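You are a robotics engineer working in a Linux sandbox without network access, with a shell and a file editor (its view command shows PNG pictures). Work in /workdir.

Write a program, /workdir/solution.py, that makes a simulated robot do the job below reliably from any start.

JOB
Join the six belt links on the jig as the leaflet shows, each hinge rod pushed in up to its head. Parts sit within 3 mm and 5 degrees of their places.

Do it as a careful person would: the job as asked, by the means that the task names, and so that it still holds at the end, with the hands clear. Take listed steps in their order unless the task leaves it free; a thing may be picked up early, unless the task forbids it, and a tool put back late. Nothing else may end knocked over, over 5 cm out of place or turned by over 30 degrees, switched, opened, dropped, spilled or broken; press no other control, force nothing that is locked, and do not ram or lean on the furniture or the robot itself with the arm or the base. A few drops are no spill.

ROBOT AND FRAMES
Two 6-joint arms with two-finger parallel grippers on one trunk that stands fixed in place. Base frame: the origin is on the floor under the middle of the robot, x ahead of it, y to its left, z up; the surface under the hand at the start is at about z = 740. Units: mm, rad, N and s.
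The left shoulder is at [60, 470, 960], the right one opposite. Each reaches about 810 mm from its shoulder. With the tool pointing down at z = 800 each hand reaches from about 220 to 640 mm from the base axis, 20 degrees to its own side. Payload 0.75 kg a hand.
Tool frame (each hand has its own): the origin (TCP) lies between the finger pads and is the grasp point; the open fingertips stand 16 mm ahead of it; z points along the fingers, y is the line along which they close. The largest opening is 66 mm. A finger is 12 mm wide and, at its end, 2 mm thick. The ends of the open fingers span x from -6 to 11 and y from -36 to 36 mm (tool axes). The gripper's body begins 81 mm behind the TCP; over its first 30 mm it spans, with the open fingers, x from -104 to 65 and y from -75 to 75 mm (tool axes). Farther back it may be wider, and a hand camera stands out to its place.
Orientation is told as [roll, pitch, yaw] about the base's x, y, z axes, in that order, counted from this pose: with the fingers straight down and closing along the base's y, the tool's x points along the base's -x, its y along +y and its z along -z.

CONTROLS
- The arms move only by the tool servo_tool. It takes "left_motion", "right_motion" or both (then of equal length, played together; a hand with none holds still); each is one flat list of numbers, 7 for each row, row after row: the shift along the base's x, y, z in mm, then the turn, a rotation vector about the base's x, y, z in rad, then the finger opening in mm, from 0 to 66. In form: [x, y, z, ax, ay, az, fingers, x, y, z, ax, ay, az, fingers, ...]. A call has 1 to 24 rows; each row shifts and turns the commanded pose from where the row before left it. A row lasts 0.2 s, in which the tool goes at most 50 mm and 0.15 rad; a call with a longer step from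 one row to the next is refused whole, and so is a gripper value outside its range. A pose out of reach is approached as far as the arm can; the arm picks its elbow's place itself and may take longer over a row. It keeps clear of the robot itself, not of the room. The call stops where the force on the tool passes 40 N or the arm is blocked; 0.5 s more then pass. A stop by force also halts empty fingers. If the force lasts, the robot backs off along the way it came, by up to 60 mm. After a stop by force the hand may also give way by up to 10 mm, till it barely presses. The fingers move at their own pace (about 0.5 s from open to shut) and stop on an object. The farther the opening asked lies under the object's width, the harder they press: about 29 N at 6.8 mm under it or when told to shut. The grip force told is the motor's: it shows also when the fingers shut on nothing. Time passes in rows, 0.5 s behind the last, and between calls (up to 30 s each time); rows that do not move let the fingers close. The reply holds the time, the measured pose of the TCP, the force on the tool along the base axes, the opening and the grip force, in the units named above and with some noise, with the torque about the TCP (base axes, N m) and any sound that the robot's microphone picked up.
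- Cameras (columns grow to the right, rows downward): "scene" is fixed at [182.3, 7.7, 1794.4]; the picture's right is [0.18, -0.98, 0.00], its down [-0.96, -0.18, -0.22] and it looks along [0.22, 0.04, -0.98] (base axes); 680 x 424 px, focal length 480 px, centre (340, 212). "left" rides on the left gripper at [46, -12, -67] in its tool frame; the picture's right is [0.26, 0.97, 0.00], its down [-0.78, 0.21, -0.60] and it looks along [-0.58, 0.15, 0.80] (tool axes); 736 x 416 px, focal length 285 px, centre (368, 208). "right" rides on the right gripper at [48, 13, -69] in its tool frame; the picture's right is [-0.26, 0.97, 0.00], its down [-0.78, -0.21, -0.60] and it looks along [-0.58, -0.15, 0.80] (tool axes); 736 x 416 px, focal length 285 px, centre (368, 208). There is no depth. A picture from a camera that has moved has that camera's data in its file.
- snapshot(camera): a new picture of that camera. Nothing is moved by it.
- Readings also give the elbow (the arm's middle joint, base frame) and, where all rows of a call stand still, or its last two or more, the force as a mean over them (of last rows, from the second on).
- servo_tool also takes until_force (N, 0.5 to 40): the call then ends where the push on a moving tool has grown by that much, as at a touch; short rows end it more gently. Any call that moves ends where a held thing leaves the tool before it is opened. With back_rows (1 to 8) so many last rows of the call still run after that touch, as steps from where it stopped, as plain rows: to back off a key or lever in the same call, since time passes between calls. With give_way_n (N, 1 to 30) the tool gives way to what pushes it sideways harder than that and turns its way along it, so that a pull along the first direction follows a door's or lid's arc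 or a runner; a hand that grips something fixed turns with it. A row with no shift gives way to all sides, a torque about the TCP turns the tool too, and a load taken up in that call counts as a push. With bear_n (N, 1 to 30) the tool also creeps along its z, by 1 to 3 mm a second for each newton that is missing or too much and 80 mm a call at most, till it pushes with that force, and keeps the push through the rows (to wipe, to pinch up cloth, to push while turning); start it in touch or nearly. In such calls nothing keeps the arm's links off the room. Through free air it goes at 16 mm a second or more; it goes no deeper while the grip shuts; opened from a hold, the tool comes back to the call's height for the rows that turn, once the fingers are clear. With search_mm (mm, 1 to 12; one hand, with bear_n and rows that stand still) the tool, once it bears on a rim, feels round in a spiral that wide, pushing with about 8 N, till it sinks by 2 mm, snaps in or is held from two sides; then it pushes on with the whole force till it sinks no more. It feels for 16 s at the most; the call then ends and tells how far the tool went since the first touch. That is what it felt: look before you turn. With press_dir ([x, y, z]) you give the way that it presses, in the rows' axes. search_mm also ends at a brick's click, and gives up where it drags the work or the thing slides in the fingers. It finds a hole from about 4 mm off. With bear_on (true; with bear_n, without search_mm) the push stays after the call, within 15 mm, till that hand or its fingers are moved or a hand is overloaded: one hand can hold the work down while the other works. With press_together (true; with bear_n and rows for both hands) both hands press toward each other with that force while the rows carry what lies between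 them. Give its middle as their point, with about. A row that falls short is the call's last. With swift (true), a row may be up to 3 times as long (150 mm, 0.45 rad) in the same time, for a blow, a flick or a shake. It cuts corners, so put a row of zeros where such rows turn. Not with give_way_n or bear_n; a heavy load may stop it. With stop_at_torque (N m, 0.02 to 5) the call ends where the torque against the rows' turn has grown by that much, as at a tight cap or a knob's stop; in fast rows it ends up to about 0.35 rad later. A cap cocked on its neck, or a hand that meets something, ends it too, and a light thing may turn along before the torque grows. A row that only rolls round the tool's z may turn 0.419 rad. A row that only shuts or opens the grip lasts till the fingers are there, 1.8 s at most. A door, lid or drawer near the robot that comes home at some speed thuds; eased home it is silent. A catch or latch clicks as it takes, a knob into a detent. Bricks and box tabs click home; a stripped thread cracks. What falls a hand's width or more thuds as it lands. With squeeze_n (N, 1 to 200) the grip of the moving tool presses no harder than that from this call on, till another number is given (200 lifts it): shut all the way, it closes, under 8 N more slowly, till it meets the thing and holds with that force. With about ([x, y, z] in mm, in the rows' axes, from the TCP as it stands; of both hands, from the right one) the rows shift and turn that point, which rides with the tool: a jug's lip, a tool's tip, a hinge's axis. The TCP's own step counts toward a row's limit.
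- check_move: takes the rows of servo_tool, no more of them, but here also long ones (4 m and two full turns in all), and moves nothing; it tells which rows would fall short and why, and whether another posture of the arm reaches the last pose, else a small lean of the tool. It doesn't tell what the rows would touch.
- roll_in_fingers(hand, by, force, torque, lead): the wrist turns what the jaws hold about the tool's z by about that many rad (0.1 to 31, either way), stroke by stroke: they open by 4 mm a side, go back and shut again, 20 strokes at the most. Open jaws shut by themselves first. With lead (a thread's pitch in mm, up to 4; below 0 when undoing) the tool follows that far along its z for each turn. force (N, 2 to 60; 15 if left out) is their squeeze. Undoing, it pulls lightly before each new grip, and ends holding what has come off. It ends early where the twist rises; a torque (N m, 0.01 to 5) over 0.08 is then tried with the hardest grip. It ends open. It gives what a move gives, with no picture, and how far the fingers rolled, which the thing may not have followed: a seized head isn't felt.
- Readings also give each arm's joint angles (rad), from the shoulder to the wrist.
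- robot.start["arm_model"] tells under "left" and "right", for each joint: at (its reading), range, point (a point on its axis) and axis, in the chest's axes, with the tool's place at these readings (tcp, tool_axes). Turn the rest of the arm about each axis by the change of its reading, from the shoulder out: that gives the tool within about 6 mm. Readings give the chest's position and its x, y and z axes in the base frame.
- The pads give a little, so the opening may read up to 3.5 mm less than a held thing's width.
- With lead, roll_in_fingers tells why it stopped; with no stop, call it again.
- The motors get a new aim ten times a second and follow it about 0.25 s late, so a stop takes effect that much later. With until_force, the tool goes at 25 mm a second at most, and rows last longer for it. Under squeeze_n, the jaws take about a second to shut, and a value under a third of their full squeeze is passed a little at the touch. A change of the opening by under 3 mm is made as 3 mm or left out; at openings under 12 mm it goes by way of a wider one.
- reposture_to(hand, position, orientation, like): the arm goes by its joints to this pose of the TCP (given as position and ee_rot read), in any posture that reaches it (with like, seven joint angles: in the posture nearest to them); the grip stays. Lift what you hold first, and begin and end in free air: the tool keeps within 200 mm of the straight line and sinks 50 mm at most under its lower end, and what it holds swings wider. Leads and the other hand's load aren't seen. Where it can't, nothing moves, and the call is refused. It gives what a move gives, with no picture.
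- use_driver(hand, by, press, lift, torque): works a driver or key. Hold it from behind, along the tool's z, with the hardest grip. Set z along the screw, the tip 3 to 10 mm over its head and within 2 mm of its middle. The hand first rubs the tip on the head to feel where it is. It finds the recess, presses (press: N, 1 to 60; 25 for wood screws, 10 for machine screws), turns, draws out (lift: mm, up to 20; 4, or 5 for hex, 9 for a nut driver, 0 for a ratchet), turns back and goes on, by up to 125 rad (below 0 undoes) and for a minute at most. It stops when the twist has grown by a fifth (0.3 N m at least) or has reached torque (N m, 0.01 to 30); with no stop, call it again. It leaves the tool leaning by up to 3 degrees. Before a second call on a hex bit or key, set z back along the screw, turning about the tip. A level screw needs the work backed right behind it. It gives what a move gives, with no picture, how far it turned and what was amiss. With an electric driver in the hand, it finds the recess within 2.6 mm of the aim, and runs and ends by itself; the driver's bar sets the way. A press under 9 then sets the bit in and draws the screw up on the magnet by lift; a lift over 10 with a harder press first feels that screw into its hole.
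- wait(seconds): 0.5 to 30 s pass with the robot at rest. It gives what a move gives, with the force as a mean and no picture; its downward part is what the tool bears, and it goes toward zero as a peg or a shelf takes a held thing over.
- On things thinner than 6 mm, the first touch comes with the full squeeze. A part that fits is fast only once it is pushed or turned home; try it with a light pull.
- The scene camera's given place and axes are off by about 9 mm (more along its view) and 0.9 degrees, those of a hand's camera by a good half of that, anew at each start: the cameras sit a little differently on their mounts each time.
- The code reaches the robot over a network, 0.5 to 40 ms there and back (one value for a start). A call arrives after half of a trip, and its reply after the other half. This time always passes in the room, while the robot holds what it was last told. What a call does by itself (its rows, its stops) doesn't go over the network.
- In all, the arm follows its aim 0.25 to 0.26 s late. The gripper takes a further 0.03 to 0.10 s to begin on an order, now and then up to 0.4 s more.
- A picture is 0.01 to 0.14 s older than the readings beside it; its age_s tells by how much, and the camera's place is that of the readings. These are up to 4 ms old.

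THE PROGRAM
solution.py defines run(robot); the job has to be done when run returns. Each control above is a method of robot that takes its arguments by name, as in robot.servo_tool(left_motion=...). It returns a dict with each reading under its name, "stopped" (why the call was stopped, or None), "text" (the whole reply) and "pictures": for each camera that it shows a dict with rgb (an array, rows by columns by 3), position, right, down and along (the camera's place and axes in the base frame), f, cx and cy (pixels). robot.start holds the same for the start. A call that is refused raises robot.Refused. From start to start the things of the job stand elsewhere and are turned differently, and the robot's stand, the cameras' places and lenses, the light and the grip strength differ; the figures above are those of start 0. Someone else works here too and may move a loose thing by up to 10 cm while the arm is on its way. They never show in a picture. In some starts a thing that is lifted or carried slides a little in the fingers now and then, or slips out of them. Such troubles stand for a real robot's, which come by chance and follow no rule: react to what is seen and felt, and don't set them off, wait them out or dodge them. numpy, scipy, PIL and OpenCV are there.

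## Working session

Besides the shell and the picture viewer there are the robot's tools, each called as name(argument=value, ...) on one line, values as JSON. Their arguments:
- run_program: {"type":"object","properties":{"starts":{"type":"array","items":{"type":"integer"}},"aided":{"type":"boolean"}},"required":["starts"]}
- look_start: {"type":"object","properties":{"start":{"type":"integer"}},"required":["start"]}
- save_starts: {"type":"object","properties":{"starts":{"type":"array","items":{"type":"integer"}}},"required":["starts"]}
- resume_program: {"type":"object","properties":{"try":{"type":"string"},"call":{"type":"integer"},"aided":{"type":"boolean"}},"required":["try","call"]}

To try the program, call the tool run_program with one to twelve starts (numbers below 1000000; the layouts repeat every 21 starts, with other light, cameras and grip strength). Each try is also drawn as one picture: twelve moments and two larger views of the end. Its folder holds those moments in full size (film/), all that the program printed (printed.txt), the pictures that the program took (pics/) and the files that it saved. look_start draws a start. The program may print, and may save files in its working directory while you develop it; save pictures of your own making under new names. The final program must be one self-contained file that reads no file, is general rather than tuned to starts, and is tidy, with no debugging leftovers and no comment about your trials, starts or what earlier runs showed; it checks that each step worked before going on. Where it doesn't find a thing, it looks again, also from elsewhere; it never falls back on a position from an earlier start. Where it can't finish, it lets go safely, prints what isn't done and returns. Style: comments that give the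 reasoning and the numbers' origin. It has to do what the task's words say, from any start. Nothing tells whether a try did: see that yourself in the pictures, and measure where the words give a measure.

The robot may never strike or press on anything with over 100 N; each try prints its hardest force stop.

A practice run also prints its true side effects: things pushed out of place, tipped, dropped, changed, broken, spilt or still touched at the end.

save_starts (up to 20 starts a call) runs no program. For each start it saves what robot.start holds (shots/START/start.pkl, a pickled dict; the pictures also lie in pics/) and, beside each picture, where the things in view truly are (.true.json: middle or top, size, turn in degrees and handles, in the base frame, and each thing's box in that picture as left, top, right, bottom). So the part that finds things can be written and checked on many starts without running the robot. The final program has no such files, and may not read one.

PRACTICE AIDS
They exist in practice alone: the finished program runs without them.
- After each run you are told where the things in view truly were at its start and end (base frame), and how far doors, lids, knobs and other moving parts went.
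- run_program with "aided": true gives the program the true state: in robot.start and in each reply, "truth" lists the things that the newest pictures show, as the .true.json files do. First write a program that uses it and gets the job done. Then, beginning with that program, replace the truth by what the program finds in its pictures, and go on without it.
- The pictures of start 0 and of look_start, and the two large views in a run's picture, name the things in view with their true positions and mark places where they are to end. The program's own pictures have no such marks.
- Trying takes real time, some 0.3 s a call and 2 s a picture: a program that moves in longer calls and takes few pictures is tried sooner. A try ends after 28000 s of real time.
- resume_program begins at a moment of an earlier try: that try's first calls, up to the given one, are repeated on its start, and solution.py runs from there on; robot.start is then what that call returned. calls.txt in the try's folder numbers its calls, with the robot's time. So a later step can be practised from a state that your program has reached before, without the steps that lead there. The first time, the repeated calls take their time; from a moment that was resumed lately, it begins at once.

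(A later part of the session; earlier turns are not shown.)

```bash
cd /workdir && cat src/60_room*
```

```text
# ---------------------------------------------------------------- what stands where

SLOTS = [pose(((k - 2.5) * PITCH, 0, 0)) for k in range(6)]                     # on the jig
HINGES = [pose(((k - 2) * PITCH, -HALF_WIDTH + 0.5, HINGE_Z)) for k in range(5)]    # rods, home
FOREARM_SKIN = box((-30, 30), (-30, 30), range(0, 331, 30))


class Room:
    """The arms, what is known of the things on the table, and ways between them."""

    def __init__(self, robot):
        self.robot = robot
        self.arms = [Arm(robot, hand) for hand in HANDS]
        self.scene = self.jig = self.table = None
        self.leaflet, self.rest = [], []
        self.loose = []                         # links and rods that are still to be used
        self.spotted = []                       # those of them that a hand's camera has found
        self.belt, self.hinged = [], {}         # links on the jig, and rods in them by hinge
        self.closed = set()                     # hinges whose rod was seen to be home
        self.lost = []                          # parts as they were last known, to be looked for
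        self.ghosts = []                        # parts that a closer look showed not to be there
        self.searches = {shape.colour: 0 for shape in PARTS}        # those in vain
        self.mishaps = 0

    def other(self, arm):
        return self.arms[arm is self.arms[0]]

    def things(self, *without):
        everything = ([self.jig] + self.leaflet + self.rest + self.loose + self.belt
                      + list(self.hinged.values()))
        return [t for t in everything if t is not None and t not in without]

    def lying_about(self, *shapes):
        return [thing for thing in self.loose if thing.shape in shapes]

    def lacks(self, shape):
        """Whether fewer loose parts of a shape are known than the job still needs."""
        needed = (len(HINGES) - len(self.hinged) if shape is ROD
                  else BELT[len(self.belt):].count(shape.colour))
        return len(self.lying_about(shape)) < needed

    def forget(self, *things):
        self.loose = [t for t in self.loose if t not in things]
        self.spotted = [t for t in self.spotted if t not in things]

    def hand_parts(self, arm):
        load = [(arm.load.shape, arm.tool @ arm.load.T)] if arm.load else []
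        return [(GRIPPER, arm.tool)] + fingers(arm.tool, arm.opening) + load

    def room_for(self, arm, T, width, things, load=None):
        """The clearance of a gripper at T, of its forearm and of what it holds."""
        fore = shifted(forward(arm.shoulder, arm.solve(T)[0] + arm.offsets)[0], arm.shift)
        body = np.r_[apply(T, BODY_SKIN), apply(fore, FOREARM_SKIN)]
        tips = apply(T, finger_skin(width))
        if tips[:, 2].min() < TABLE:        # short of that, the fingers may graze the table
            return 0.0
        held = apply(T @ load.T, load.shape.skin) if load else np.zeros((0, 3))
        return min(body[:, 2].min() - TABLE,
                   clearance(np.r_[body, tips, held], [*things, (BEAM, pose(arm.shift))]))

    def inland(self, point):
        """How far a point lies inside the table's edges."""
        return self.table[cell_of(point)]

    # ------------------------------------------------------------ travelling

    def arc(self, arm, A, B, pull):
        """Poses from A to B that swing the wrist about the shoulder, drawn in on the way."""
        ends = []
        for T in (A, B):
            w = T[:3, 3] - HAND * T[:3, 2] - arm.shoulder - arm.shift
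            waist = np.arctan2(w[1], w[0])
            ends.append([waist, np.hypot(w[0], w[1]), T[2, 3], wrap(facing(T) - waist)])
        a, b = np.array(ends)
        tilts = [pose(R=rot("z", -facing(T)) @ T[:3, :3]) for T in (A, B)]
        length = max(abs(b[0] - a[0]) * 700, abs(b[1] - a[1]) + 2 * pull, abs(b[2] - a[2]),
                     abs(b[3] + b[0] - a[3] - a[0]) * 200, norm(step(*tilts)) * 200)
        count, path = int(length / 24) + 1, []
        for k, tilt in enumerate(between(*tilts, count), 1):
            waist, radius, z, turn = a + (b - a) * k / count
            radius -= pull * np.sqrt(abs(np.sin(np.pi * k / count)))
            R = rot("z", waist + turn) @ tilt[:3, :3]
            p = arm.shoulder + arm.shift + radius * rot("z", waist)[:, 0] + HAND * R[:, 2]
            path.append(pose((p[0], p[1], z), R))
        return path

    def swing(self, arm, A, B):
        """Poses from A to B on which all joints turn evenly, so the wrist is never straight."""
        a, b = arm.solve([A, B])[0]
        count = int(np.abs(b - a).max() / 0.04) + 1
        return [arm.true_pose(a + (b - a) * k / count) for k in range(1, count + 1)]

    def route(self, arm, goal, width):
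        """The lowest free way to goal, as a rise and a path; a thing that slips falls little."""
        start = arm.tool
        things = self.things() + self.hand_parts(self.other(arm))
        ends = [self.room_for(arm, T, width, things, arm.load) for T in (start, goal)]
        rises = (0, 20, 40, 70, 110, 160)
        arcs = sorted(itertools.product(rises, (0, 40, 90, 150)), key=lambda c: c[0] + 0.5 * c[1])
        for margin in (18, 8, 3):
            for rise, pull in arcs + [(rise, None) for rise in rises]:
                z = min(start[2, 3], goal[2, 3]) + rise
                A, B = (arm.raised(T, z - T[2, 3]) for T in (start, goal))
                path = self.swing(arm, A, B) if pull is None else self.arc(arm, A, B, pull)
                path += between(B, goal, int(rise / 24) + 1)
                if np.isinf(arm.strain([A] + path, spare=0.2)).any():
                    continue
                if np.abs(np.diff(arm.solve([A] + path)[0], axis=0)).max() > 0.6:
                    continue        # a roll joint would have to go round the other way
                if arm.load and min(self.inland((T @ arm.load.T)[:3, 3]) for T in path) < min(
                        60, *(self.inland((T @ arm.load.T)[:3, 3]) - 10 for T in (start, goal))):
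                    continue        # what slips must not fall off the table
                if arm.load and min(apply(T @ arm.load.T, arm.load.shape.skin)[:, 2].min()
                                    for T in path) < TABLE + 10:
                    continue
                # Near its ends the way can't be freer than they are.
                if all(self.room_for(arm, T, width, things, arm.load) >= min(
                        [margin] + [room - 1 + norm(step(T, end)[:3]) / 5
                                    for room, end in zip(ends, (start, goal))]) for T in path):
                    return A, path
        return None

    def try_to_travel(self, arm, goal, width=None):
        """Takes a hand through free air, if there is a way; an empty one may stand up for it."""
        width = arm.width if width is None else width
        for via in (False, True):
            if via and not arm.load:
                self.stand_up(arm)
            route = self.route(arm, goal, max(width, arm.width))
            if route:
                # Rising leaves the soft joints at their lowest, so what is learnt of their lag
                # here keeps the hand at or over its way.
                if route[0][2, 3] > arm.tool[2, 3] + 1:
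                    arm.go([route[0]])
                    arm.allow_for_lag()
                arm.go(route[1], width=width)
                return True
        return False

    def travel(self, arm, goal, width=None):
        if not self.try_to_travel(arm, goal, width):
            raise Mishap(f"the {arm.hand} hand finds no free way")

    def stand_up(self, arm):
        """Brings a hand upright and high over the table, at an easy reach."""
        route = self.route(arm, arm.stand(arm.side * arm.angles[0], 380, 0), arm.width)
        if route:
            arm.go([route[0]] + route[1])

    def withdraw(self, arm):
        """Takes a hand that is among things a little way out, to where there is most room."""
        here, things = arm.tool, self.things()

        def room(way):
            poses = [shifted(here, k * way) for k in (10, 25, 45)]
            if np.isinf(arm.strain(poses, spare=0.1)).any():
                return -np.inf
            return sum(self.room_for(arm, T, arm.opening, things, arm.load) for T in poses)

        if here[2, 3] < JIG_Z + 90:
            inward = -rot("z", arm.angles[0])[:, 0]
            ways = [UP, -here[:3, 2], (2 * UP + inward) / 2.2, (UP + 2 * inward) / 2.2]
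            way = max(ways, key=lambda way: room(way) + 10 * way[2])
            if np.isfinite(room(way)):
                arm.move([shifted(here, 45 * way)], pace=8)

    def park(self, *arms):
        """Takes hands to the side, out of the scene camera's view; one may bar the other's way."""
        for arm in arms * 2:
            goal = arm.stand(1.2, 290, 40)
            if norm(arm.miss(goal)) > 60:
                self.try_to_travel(arm, goal)

    # ------------------------------------------------------------ looking

    def picture(self, camera):
        return self.robot.snapshot(camera=camera)["pictures"][camera]

    def view(self, arm, *without):
        """A new picture from a hand, with all known things but these as screens."""
        arm.pause()
        screens = (fingers(arm.tool, arm.opening) + self.things(*without)
                   + [Thing(*part) for part in self.hand_parts(self.other(arm))[:3]])
        return View(self.picture(arm.hand), arm.tool @ arm.mount, screens)

    def overview(self):
        """The scene camera's view; what a parked arm hides is filled in with it elsewhere."""
        self.park(*self.arms)
        picture = self.picture("scene")
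        view, rgb = View(picture), picture["rgb"].copy()
        eye = view.camera[:3, 3]
        for arm in self.arms:
            # An arm's links reach up to 50 mm from their middle line.
            shown, behind = [arm.tool], TABLE_MIDDLE[arm.gaps(arm.tool, eye, TABLE_MIDDLE) < 50]
            stands = [arm.stand(turn, reach, 60)
                      for turn in (0.6, 0, -0.5, -0.9) for reach in (260, 360, 460)]
            for _ in range(2):
                goal = min(stands, key=lambda T: (arm.gaps(T, eye, behind) < 50).sum())
                freed = arm.gaps(goal, eye, behind) >= 50
                if freed.sum() > 0.01 * len(TABLE_MIDDLE) and self.try_to_travel(arm, goal):
                    before, now = (np.max([arm.gaps(T, eye, view.rays()) for T in poses], axis=0)
                                   for poses in (shown, [arm.tool]))
                    better = before < np.minimum(now, 130)
                    rgb[better] = self.picture("scene")["rgb"][better]
                    shown, behind = shown + [arm.tool], behind[~freed]
            self.park(arm)
        return View({**picture, "rgb": rgb})

    def calibrate(self, arm):
        """Finds the camera's place on the hand from the fingers, dark against the table."""
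        for reach, turn in ((340, 0), (380, -0.5), (420, -0.3), (340, -0.8)):
            self.travel(arm, arm.stand(turn, reach, 40))
            arm.pause()
            picture = self.picture(arm.hand)
            view = View(picture, inv(arm.read) @ told_camera(picture))
            # The task's "good half" of 9 mm and 0.9 degrees, most of it along the view.
            fit = Fit([view], fingers(np.eye(4), arm.opening, FINGERS),
                      pose(FINGER_TIP, view.camera[:3, :3]), (3, 3, 8, 0.006, 0.006, 0.006), 3)
            if fit.score > 0.62:
                arm.mount = inv(fit.move) @ view.camera
                return
        raise Mishap(f"the {arm.hand} camera doesn't show its fingers")

    def sight_jig(self, arm, view=None, doubt=(4, 0.015)):
        """Sets right where the hand is taken to be, by the jig and the links on it."""
        parts = [self.jig] + self.belt
        view = view or self.view(arm)
        view.screens = [part for part in view.screens if part not in parts]

        def fitted(wider):
            return Fit([view], parts, arm.tool, wider * np.repeat(doubt, 3),
                       search=4 if wider * doubt[0] > 2 else 0)

        fit = fitted(1)
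        if fit.score < 0.55:
            again = fitted(2.5)
            fit = again if again.score > fit.score + 0.03 else fit
        # The bare jig scores 0.75 or more; the links' crowded edges merge in a blurred picture,
        # and with all six a right fit can score as little as 0.5.
        seen = fit.score > 0.55 - 0.02 * len(self.belt) and fit.count > 40
        if seen:
            view.follow(inv(fit.move))
            (arm.learn if fit.count > 250 else arm.correct)(inv(fit.move) @ arm.tool)
        view.screens += parts
        return seen

    def count_teeth(self, arm, views):
        """The teeth repeat, so only the jig's ends show if an arm's views are a whole pitch off."""
        def merit(pitches):
            T = self.jig.T @ pose((pitches * PITCH, 0, 0))
            fits = [Fit([view], [(JIG, T)], T, np.repeat((1, 0.005), 3)) for view in views]
            return sum(fit.count * (fit.score - 0.5) for fit in fits)

        for view in views:
            view.screens.remove(self.jig)
        arm.shift_by(-max((0, -1, 1), key=merit) * PITCH * self.jig.T[:3, 0])

    def get_bearings(self, arm):
        """Looks at the jig from high up and from three sides, which ties the arm to the map."""
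        views = []
        for turn, lean, height in ((-0.5, 0.3, 170), (0.3, 0.45, 130), (-1.1, 0.5, 110),
                                   (-0.7, 0.2, 220), (0, 0.4, 170), (-0.3, 0.6, 110)):
            direction = heading(self.jig.T) + arm.side * turn
            for aside in range(60, 400, 40):
                goal = pose(apply(self.jig.T, (-arm.side * aside, 0, height))
                            - height * np.tan(lean + 0.3) * rot("z", direction)[:, 0],
                            leaning(direction, lean))
                if arm.strain(goal, spare=2) < 1.5 and self.room_for(
                        arm, goal, OPEN, self.things()) >= 40:
                    self.travel(arm, goal)
                    view = self.view(arm)
                    if self.sight_jig(arm, view, (6, 0.025) if views else (18, 0.035)):
                        views.append(view)
                    break
            if len(views) == 3:
                break
        if not views:
            self.jig = self.jig if self.other(arm).sightings else None
            raise Mishap(f"the {arm.hand} camera doesn't find the jig")
        self.count_teeth(arm, views)

    def locate_jig(self, view):
        """If the scene camera's view doesn't show the jig, each hand looks from high up."""
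        self.table = find_table(view)
        jig = None if self.mishaps % 2 else find_jig(view, self.table)      # it may have misled
        for arm, reach in itertools.product(self.arms, (380, 480)):
            if jig is None and self.try_to_travel(arm, arm.stand(-0.7, reach, 60)):
                view = self.view(arm)
                self.table = np.maximum(self.table, find_table(view))
                jig = find_jig(view, self.table)
                self.park(arm)
        if jig is None:
            raise Mishap("the jig isn't to be seen")
        self.jig = Thing(JIG, jig)

    def in_rest(self, points):
        """Which points lie over the rods' rest."""
        places = [(points[..., :2] - rest.T[:2, 3]) @ rest.T[:2, :2] for rest in self.rest]
        return np.any([(np.abs(p) < (110, 45)).all(-1) for p in places], axis=0)

    def resting(self, view, thing):
        """A part as it would be if it lay level, on the table or in the rest, where it shows."""
        def at(z):
            return view.at_height(thing.T[:3, 3], z)[:2]

        if thing.shape is not ROD:
            return Thing(thing.shape, flat(*at(TABLE), TABLE, heading(thing.T)))
        if self.in_rest(thing.middle):
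            return Thing(ROD, flat(*at(ROD_Z), ROD_Z, heading(thing.T)))
        return Thing(ROD, lying(*at(TABLE + HEAD_RADIUS), heading(thing.T)))

    def note_obstacles(self, view):
        leaflet, rest = find_leaflet(view, self.jig.T), find_rest(view, self.table)
        self.leaflet = self.leaflet if leaflet is None else [Thing(LEAFLET, leaflet)]
        self.rest = self.rest if rest is None else [Thing(REST, rest)]

    def level_parts(self, view, shape, known):
        """Parts of one shape that lie level on the table or in the rest, the likeliest first."""
        if shape is not ROD:
            return [Thing(shape, T) for T in find_links(view, shape, self.table, known)]
        rods = []
        for rest in self.rest:
            across = heading(rest.T) + np.radians(np.r_[-15:16:3, 165:196:3])
            rods = find_rods(view, "orange", ROD_Z, across, self.in_rest(PLAN), known)
        # The rods in the rest all point the same way; the surest of them tells which.
        rods = [T if T[:3, 1] @ rods[0][:3, 1] > 0 else T @ END_FOR_END for T in rods]
        rods += [lying(*T[:2, 3], heading(T)) for T in find_rods(
            view, "thin orange", TABLE + 4, np.radians(range(0, 360, 4)), self.table > 0,
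            known | covered(view, self.rest))]
        return [Thing(ROD, T) for T in rods]

    def survey(self):
        """Finds the loose things anew in the scene camera's picture."""
        self.scene = view = self.overview()
        if self.jig is None:
            self.locate_jig(view)
        self.note_obstacles(view)
        view.screens = [self.jig] + self.belt
        self.loose = list(self.spotted)
        for shape in filter(self.lacks, PARTS):
            known = covered(view, self.things(*self.rest))
            for thing in self.level_parts(view, shape, known):
                if self.lacks(shape) and not any(map(thing.is_at, self.spotted + self.ghosts)):
                    self.loose.append(thing)
```

```bash
cd /workdir && cat src/70_plan* src/75_rodplan*
```

```text
# ---------------------------------------------------------------- planning a link's moves

HALF_TURN = pose(R=rot("z", np.pi))
LEANS = np.radians([0, 10, 20, 28, 35, 41, 46])     # at 58 degrees the camera nears the table
HOVER = 55.0                    # from here the hand's camera shows all of a link
OPENING = 22.0                  # fits between a link's knuckles, and between two ribs


class Hold:
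    """How a tool grips a part: its pose in the part's frame, and the width gripped."""

    def __init__(self, tip, direction, lean, thickness, cost, roll=0.0, turn=0.0):
        R = leaning(direction, lean)
        # tip is where the fingertips' lower corner goes; their middle is 5 mm from it.
        self.T = pose(np.array(tip) + UP * 5 * np.sin(lean) - R @ FINGER_TIP, R)
        # A tool may come in rolled about its x or turned over the table; the part then tilts
        # or turns to it as the fingers shut.
        self.before = (pose(tip, rot("z", turn)) @ inv(pose(tip)) @ self.T
                       @ pose((0, 0, 11), rot("x", roll)) @ pose((0, 0, -11)))
        self.square = not (roll or turn)
        self.thickness, self.cost = thickness, cost + abs(lean - 0.45)
        self.openings = (OPENING, thickness + 8) if self.square else (OPENING + 6,)


# The tips stay 4 mm over the body, or 17 mm under a tall rib's top; the rib's middle is best.
RIB_GRIP = {colour: max(BODY_Z + 4, top - 17) for colour, top in RIB_TOP.items()}
RIB_HOLDS = {colour: [Hold((0, y, z), np.pi / 2, lean, 4.4, abs(y - 5) / 30)
                      for lean in LEANS for y in (-26, -14, 0, 8, 17, 27)]
             for colour, z in RIB_GRIP.items()}
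# For a far or hemmed-in link; it is only taken to another spot in these four ways.
TURNING_HOLDS = {colour: [Hold((0, y, z), np.pi / 2, lean, 4.4, 1.5 + 3 * abs(turn) + abs(y) / 30,
                               turn=turn)
                          for turn in (-0.5, -0.25, 0.25, 0.5) for y in (-24, 0, 24)
                          for lean in LEANS[1:-1]]
                 for colour, z in RIB_GRIP.items()}
KNUCKLE_HOLDS = [Hold((-27, y, 3), 0, lean, 12.2, 2 + abs(y) / 40)
                 for lean in LEANS[:-1] for y in KNUCKLES]
STRETCHING_HOLDS = {
    colour: [Hold((0, -30, z), np.pi / 2, lean, 4.4, 2.5 + 3 * abs(turn), turn=turn)
             for lean in np.radians([46, 52, 58]) for turn in (-0.6, -0.3, 0, 0.3, 0.6)]
    + [Hold((-28, y, 4), 0, lean, 12.2, 3) for lean in np.radians([46, 52]) for y in KNUCKLES]
    for colour, z in RIB_GRIP.items()}
TILTING_HOLDS = [Hold((0, y, RIB_TOP["white"] - 15), np.pi / 2, lean, 4.4,
                      2 + 4 * abs(roll) + abs(y) / 30, roll)
                 for roll in (-0.6, -0.5, -0.35, 0.35, 0.5, 0.6) for y in (-27, -15, 0, 15, 27)
                 for lean in (0.1, 0.4)]
# For a link that has fallen over: by a knuckle from the side, or by the rib from its end, with
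# the camera over or under it. It is let go at a slant, well short of the 78 degrees or more at
# which it would balance on a row of knuckles, and drops upright.
RIGHTING_HOLDS = {
    colour: [Hold((x, y, z - 5 * np.sin(lean)), direction + turn, lean, thickness, 1)
             for x, y, z, direction, thickness in [(-20.5, y, HINGE_Z, 0, 12.2) for y in KNUCKLES]
             + [(0, -29, top - 6, np.pi / 2, 4.4)]
             for angle in np.radians(range(60, 121 if x else 91, 15))
             for turn, lean in ((0, angle), (np.pi, -angle))]
    for colour, top in RIB_TOP.items()}
SLANTS = [("x", 0), ("x", 0.35), ("x", -0.35), ("y", 0.5), ("y", -0.5), ("x", 0.7), ("x", -0.7),
          ("y", 0.8), ("y", -0.8), ("y", 1.05), ("y", -1.05)]

# By the head, 3 mm behind its shoulder: deep, or with the fingertips 1 mm over the table.
# An upright hand meets the links' ribs before the rod is home, which costs a second move.
ROD_HOLDS = [Hold((0, -3 - 5 * np.cos(lean), z), np.pi / 2, lean, 2 * HEAD_RADIUS,
                  cost + 0.4 * (lean < 0.3))
             for lean in LEANS[:-1] for z, cost in ((-5 - 5 * np.sin(lean), 0), (-4.5, 0.5 + lean))]
# For a rod that has fallen so that its head can't be had; it is only taken to another spot.
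SHAFT_HOLDS = [Hold((0, y, -3), direction, lean, 5.5, 3) for y in (15, 32, 50)
               for direction in (np.pi / 2, -np.pi / 2) for lean in (0, 0.35)]
# Shut fingers behind the head; leaning by over 20 degrees, they touch it with their very tips.
ROD_PUSHES = [Hold((0, -HEAD - 5 * np.cos(lean), -2 - 10 * np.sin(lean)), np.pi / 2, lean, 0, 0)
              for lean in LEANS[2:]]
THREADED = 50.0                 # so far in, a rod lies in four knuckles and holds by itself


def holds_of(thing):
    colour = thing.shape.colour
    if thing.shape is ROD:
        return ROD_HOLDS + SHAFT_HOLDS
    return (RIB_HOLDS[colour] + TURNING_HOLDS[colour] + KNUCKLE_HOLDS + STRETCHING_HOLDS[colour]
            + TILTING_HOLDS * (colour == "white") + RIGHTING_HOLDS[colour] * thing.askew)


def tightness(room):
    """What it costs to have only so many mm of room; the hand is placed to about 2 mm."""
    return np.inf if room < 3 else max(12 - room, 0) / 3


class Pick:
    """A way to take a part: arm and hold, opening, way in, and the slide before the lift."""

    def __init__(self, arm, thing, tool, hold, cost):
        self.arm, self.thing, self.tool, self.hold, self.cost = arm, thing, tool, hold, cost
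        self.width = self.way = self.slide = None


class Planner:
    """Chooses arms and holds. The arms are short, so many parts go by a free spot first."""

    def __init__(self, room):
        self.room = room
        self.failed = []        # tool poses of picks that went wrong
        self.set_aside = []     # links as they were to be set on the table

    def grudge(self, tool):
        return 2 * sum(norm(step(tool, T) / np.repeat((12, 0.1), 3)) < 1 for T in self.failed)

    def rough_picks(self, thing):
        """Picks within reach, the cheapest first, not yet checked for room."""
        picks, holds = [], holds_of(thing)
        turns = [np.eye(4)] if thing.shape is ROD else [np.eye(4), HALF_TURN]
        for arm, turn in itertools.product(self.room.arms, turns):
            tools = thing.T @ turn @ np.array([hold.before for hold in holds])
            strains = np.maximum(arm.strain(tools), arm.strain(pose(UP * 25) @ tools))
            picks += [Pick(arm, thing, tool, hold, hold.cost + strain + self.grudge(tool))
                      for tool, hold, strain in zip(tools, holds, strains) if np.isfinite(strain)]
        return sorted(picks, key=lambda pick: pick.cost)

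    def work_out(self, pick, things):
        """Finds a pick's opening, way in and way out; returns what its tightness costs."""
        arm, tool, best = pick.arm, pick.tool, -np.inf
        ways = (tool[:3, 2], -UP) if pick.thing.askew else (-UP, tool[:3, 2])
        for width, way in itertools.product(pick.hold.openings, ways):
            if best >= 12 or np.isinf(arm.strain(shifted(tool, -HOVER * way), spare=0.5)):
                continue
            room = np.inf
            for back in (0, 12, 24, 40, HOVER):
                if room >= 3:
                    T = shifted(tool, -back * way)
                    room = min(room, self.room.room_for(arm, T, width, things))
            if room > best + 1:
                best, pick.width, pick.way = room, width, way
        pick.slide = self.way_out(pick, things) if best >= 3 else None
        return np.inf if pick.slide is None else tightness(best) + norm(pick.slide) / 30

    def way_out(self, pick, things):
        """The shortest slide over the table after which the part can be lifted freely."""
        load = Thing(pick.thing.shape, inv(pick.hold.T))

        def room(T):
            return self.room.room_for(pick.arm, T, pick.hold.thickness, things, load)

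        start = room(pick.tool)
        if start < 1 and not pick.hold.square:
            return None         # it has no room to come round
        slides = [length * rot("z", heading(self.room.jig.T) + k * np.pi / 4)[:, 0]
                  for length in (10, 20, 32, 46) for k in (0, 4, 1, 3, 5, 7, 2, 6)]
        for slide in [np.zeros(3)] + slides:
            out = shifted(pick.tool, slide + 3 * UP)
            rise = between(out, shifted(out, 60 * UP), 5)
            # A part that touches others only has to gain room as it rises.
            needs = np.full(5, 8) if slide.any() else np.minimum(start + 6 * np.arange(1, 6), 5)
            if (np.isfinite(pick.arm.strain([out] + rise, spare=0.5)).all()
                    and all(room(T) > need for T, need in zip(rise, needs))
                    and all(room(T) > min(start, 4) - 1 for T in between(pick.tool, out, 3))):
                return slide
        return None

    def picks(self, thing, things=None, most=None):
        """Picks that fit and are nearly as good as the best, the cheapest first."""
        things = self.room.things(thing) if things is None else things
        found = []
        for pick in self.rough_picks(thing):
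            if found and pick.cost > min(p.cost for p in found) + 3 or len(found) == most:
                break
            pick.cost += self.work_out(pick, things)
            if np.isfinite(pick.cost):
                found.append(pick)
        return sorted(found, key=lambda pick: pick.cost)

    def setting(self, arm, tool, things):
        """What it costs to bring the tool straight down to this pose and to open it there."""
        poses = [shifted(tool, UP * up) for up in (0, 20, HOVER)]
        cost = arm.strain(poses).max()
        for T in poses:
            if np.isfinite(cost):
                cost += tightness(self.room.room_for(arm, T, OPENING, things)) / 2
        return cost

    def spots(self, things):
        """Places (x, y) on the table, well inside its edges and clear of all things."""
        grid = (slice(None, None, 12),) * 2
        points = PLAN[grid][self.room.table[grid] > 70]
        points = points[np.linalg.norm(points - self.room.jig.T[:2, 3], axis=1) < 450]
        return [p for p in points
                if clearance(np.array([(*p, TABLE + 10), (*p, TABLE + 40)]), things, 50) > 45]

    def places_for(self, arm, tool, load, things):
        """Where a hand that comes from a pose can set down its load, the easiest first."""
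        slants = [pose((0, 0, TABLE - (load.shape.skin @ rot(*slant)[2]).min()), rot(*slant))
                  for slant in SLANTS]
        if load.shape is ROD:       # where the fingers reach under it, it drops the last few mm
            T = lying(0, 0, np.pi / 2)
            slants = [shifted(T, max(-arm.tip_height(T @ inv(load.T)), 0) * UP)]
        slants = [T for T in slants if arm.tip_height(T @ inv(load.T)) > -4
                  and apply(T @ inv(load.T), BODY_SKIN)[:, 2].min() > TABLE + 15]
        spots = np.array([flat(*p, 0, a) for p in self.spots(things)
                          for a in np.arange(12) * np.pi / 6])
        for slant in slants:
            tools = pose(5 * UP) @ spots @ slant @ inv(load.T)
            costs = (arm.strain(tools) + np.abs(arm.solve(tools)[0] - arm.solve(tool)[0]).max(1)
                     + np.linalg.norm(tools[:, :2, 3] - tool[:2, 3], axis=1) / 100)
            for k in np.argsort(costs)[:min(np.isfinite(costs).sum(), 300)]:
                if (clearance(apply(spots[k] @ slant, load.shape.skin), things) > 20
                        and self.setting(arm, tools[k], things) < 4):
                    yield spots[k] @ slant

    def rescue(self, thing):
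        """(cost, pick, place) for a part that lies askew: it is first set on the table."""
        for pick in self.picks(thing):
            load = Thing(thing.shape, inv(pick.hold.T))
            for place in self.places_for(pick.arm, pick.tool, load, self.room.things(thing)):
                return pick.cost, pick, place
        return np.inf, None, None

    def by_a_spot(self, picks, goal, onward, things, places):
        """The best (cost, pick, place) from which a part can go on to goal in one move.

        onward lists (cost, arm, hold) for that move; places are the poses to choose from.
        """
        def serves(arm, hold):
            return len(places) and arm.tip_height(places[0] @ hold.T) > 0

        picks = [pick for pick in picks if serves(pick.arm, pick.hold)]
        onward = [way for way in onward if serves(*way[1:])]
        if not picks or not onward:
            return np.inf, None, None
        thing = picks[0].thing
        turned = np.array([places] if thing.shape is ROD else [places, places @ HALF_TURN])
        there = np.array([pick.cost + pick.arm.strain(places @ pick.hold.T) for pick in picks])
        back = np.array([cost + arm.strain(turned @ hold.T).min(0) for cost, arm, hold in onward])
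        detour = sum(np.linalg.norm(places[:, :2, 3] - T[:2, 3], axis=1) for T in (thing.T, goal))
        least = there.min(0) + back.min(0) + detour / 150
        best = (np.inf, None, None)
        for k in np.argsort(least):
            if least[k] >= best[0] - 0.3:
                break
            free = clearance(apply(places[k], thing.shape.skin), things)
            if free < 15:
                continue
            first, pick = min(((picks[j].cost + self.setting(
                picks[j].arm, places[k] @ picks[j].hold.T, things), picks[j])
                for j in np.argsort(there[:, k])[:3]), key=lambda f: f[0])
            second = min(onward[j][0] + self.setting(onward[j][1], T @ onward[j][2].T, things)
                         for j in np.argsort(back[:, k])[:3] for T in turned[:, k])
            cost = first + second + detour[k] / 150 + max(30 - free, 0) / 15
            best = (cost, pick, places[k]) if cost < best[0] else best
        return best

    def seated(self, slot):
        return Thing(LINKS[BELT[slot]], self.room.jig.T @ SLOTS[slot])

    def to_come(self, slot):
        """The links that will be set on the jig before this slot's."""
        return [self.seated(k) for k in range(len(self.room.belt), slot)]

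    def link_move(self, link, slot, direct):
        """(cost, pick, place) of the best next move of a link; no place means its slot."""
        holds, seat = RIB_HOLDS[link.shape.colour], self.room.jig.T @ SLOTS[slot]
        things = self.room.things(link) + self.to_come(slot)
        seats = [(hold.cost + self.setting(arm, seat @ hold.T, things), arm, hold)
                 for arm in self.room.arms for hold in holds]
        seats = [s for s in seats if np.isfinite(s[0])]
        picks = self.picks(link)
        moves = [(pick.cost + cost + norm(step(link.T, seat)[:2]) / 150, pick, None)
                 for pick in picks for cost, arm, hold in seats
                 if direct and arm is pick.arm and hold is pick.hold]
        # A second grasp is worth as much as a tight or a far-stretched first one.
        if picks and seats and min([m[0] for m in moves], default=np.inf) > 6:
            things = self.room.things(link) + self.to_come(len(BELT) - 1)
            places = np.array([flat(*p, TABLE, a) for p in self.spots(things)
                               for a in np.arange(16) * np.pi / 8])
            cost, pick, place = self.by_a_spot(picks, seat, seats, things, places)
            moves.append((cost + 3, pick, place))
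        return min(moves, key=lambda m: m[0], default=(np.inf, None, None))

    def urgency(self, link):
        """How much a link should go before the others; 0 if it can wait.

        One that lies askew may lie on another part or on the jig. One that lies near the jig
        may be hard to get once the belt has grown.
        """
        if link.askew:
            return 100.0
        if (clearance(link.T[None, :3, 3], [self.room.jig], 150) >= 150
                or any(map(link.is_at, self.set_aside))):
            return 0.0
        last = max(k for k, colour in enumerate(BELT) if colour == link.shape.colour)
        fixed = self.room.things(*self.room.loose)
        now, then = (min([pick.cost for pick in self.picks(link, things, most=6)], default=10)
                     for things in (fixed, fixed + self.to_come(last)))
        return then if then > max(now + 0.5, 2.5) else 0.0

    def next_link_move(self):
        """(pick, place) of the next move: a link for the next slot, or one that can't wait."""
        room, slot = self.room, len(self.room.belt)
        links = room.lying_about(*(LINKS[colour] for colour in BELT[slot:]))
        wanted = room.lying_about(LINKS[BELT[slot]])

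        def move(link):
            own = BELT.index(link.shape.colour, slot)
            return self.rescue(link) if link.askew else self.link_move(link, own, own == slot)

        def in_the_way(link):
            return any(self.picks(other, room.things(other, link), most=1) for other in wanted)

        urgent = {link: self.urgency(link) for link in links}
        groups = [[link] for link in sorted(filter(urgent.get, links), key=urgent.get)[::-1]]
        for group in groups + [wanted, filter(in_the_way, set(links) - set(wanted))]:
            cost, pick, place = min(map(move, group), key=lambda m: m[0], default=(np.inf,) * 3)
            if np.isfinite(cost):
                self.set_aside += [] if place is None else [Thing(pick.thing.shape, place)]
                return pick, place
        return None, None

    # ------------------------------------------------------------ rods

    def runs(self, hinge, holds, backs, width, without):
        """(cost, arm, hold, home) of ways to move along a hinge, from and to so far out.

        A rod is round, so the tool may be rolled about it, toward its own shoulder.
        """
        things, found = self.room.things(*without), []
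        for arm, hold, roll in itertools.product(self.room.arms, holds, (0, 0.25, 0.5, 0.7)):
            rolled = pose(R=rot("y", -arm.side * roll))
            home = self.room.jig.T @ HINGES[hinge] @ rolled
            poses = [home @ pose((0, -back, 0)) @ hold.T for back in backs]
            # The other hand will watch from its own side; if this camera looks at the rod from
            # that side too, the two views cross too flatly to place the point.
            x, _, z = (rolled @ hold.T @ arm.mount)[:3, 3]
            alike = max(arm.side * np.arctan2(x, z) - 0.25, 0)
            cost = hold.cost + 1.5 * roll + 5 * alike + arm.strain(poses).max()
            if np.isfinite(cost):
                cost += tightness(min(self.room.room_for(arm, T, width, things) for T in poses))
                found.append((cost, arm, hold, home))
        return sorted((f for f in found if np.isfinite(f[0])), key=lambda f: f[0])

    def next_rod_move(self, hinge):
        """(pick, home, place) of the next move; a rod goes to a place if it needs another hold."""
        room = self.room
        for _, pick, place in (self.rescue(rod) for rod in room.lying_about(ROD) if rod.askew):
            if pick:
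                return pick, None, place
        picks = [pick for rod in room.lying_about(ROD) if not rod.askew for pick in self.picks(rod)]
        runs = self.runs(hinge, ROD_HOLDS, (SHAFT + 35, SHAFT - THREADED), OPENING, [])
        moves = [(pick.cost + cost, pick, home, None) for pick in picks
                 for cost, arm, hold, home in runs if arm is pick.arm and hold is pick.hold]
        if picks and runs and min([m[0] for m in moves], default=np.inf) > 4:
            rod = min(picks, key=lambda pick: pick.cost).thing
            things = room.things(rod)
            places = np.array([lying(*p, heading(room.jig.T) + a) @ pose((0, -30, 0))
                               for p in self.spots(things) for a in np.arange(-3, 4) * 0.4])
            cost, pick, place = self.by_a_spot([p for p in picks if p.thing is rod], runs[0][3],
                                               [way[:3] for way in runs], things, places)
            moves.append((cost + 1, pick, None, place))
        return min(moves, key=lambda m: m[0], default=(0, None, None, None))[1:]

    # ------------------------------------------------------------ looking

    def lookouts(self, arm, target, busy):
        """Poses from which a hand's camera sees a point past the parts busy, the best first."""
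        found, things = [], self.room.things() + busy
        screens = [(shape, P) for shape, P in things if shape is not ROD]
        for turn, lean, distance in itertools.product((0.6, 0.9, 1.2, 1.5), (0.3, 0.5, 0.7),
                                                      (160, 190, 220, 260, 300)):
            T = arm.aimed(target, heading(self.room.jig.T) - arm.side * turn, lean, distance)
            eye = (T @ arm.mount)[:3, 3]
            cost = arm.strain(T, spare=1.5) / 2 + abs(turn - 1.1) + abs(lean - 0.6) + distance / 60
            if (np.isfinite(cost) and not hidden(eye, target[None], screens)[0]
                    and self.room.room_for(arm, T, OPEN, things) > 30):
                found.append((cost, T))
        return [T for _, T in sorted(found, key=lambda f: f[0])]

    def overlooks(self, target, eyes):
        """(arm, pose) from which a camera looks down on a point, best far from these eyes.

        The fingers stay 130 mm over the table, higher than a link that lies on top of the belt.
        """
        found, things = [], self.room.things()
        around = target + box((-25, 0, 25), (-25, 0, 25), [0])
        for arm, turn, lean in itertools.product(self.room.arms, (0, -0.7, 0.7, -1.4, 1.4),
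                                                 (-0.25, 0, 0.25, 0.5)):
            way = target - arm.shoulder
            for distance in (220, 250, 290, 340):
                T = arm.aimed(target, np.arctan2(way[1], way[0]) + turn, lean, distance)
                if (arm.tip_height(T) > 130 and arm.strain(T, spare=1.5) < 2
                        and self.room.room_for(arm, T, OPEN, things) > 30):
                    eye = (T @ arm.mount)[:3, 3]
                    parallax = min([0.6] + [norm(eye - other) / distance for other in eyes])
                    cost = distance / 60 + abs(lean) + abs(turn) / 2 - 6 * parallax
                    found.append((cost + 6 * hidden(eye, around, things).mean(), arm, T))
                    break
        return [choice[1:] for choice in sorted(found, key=lambda f: f[0])]
```

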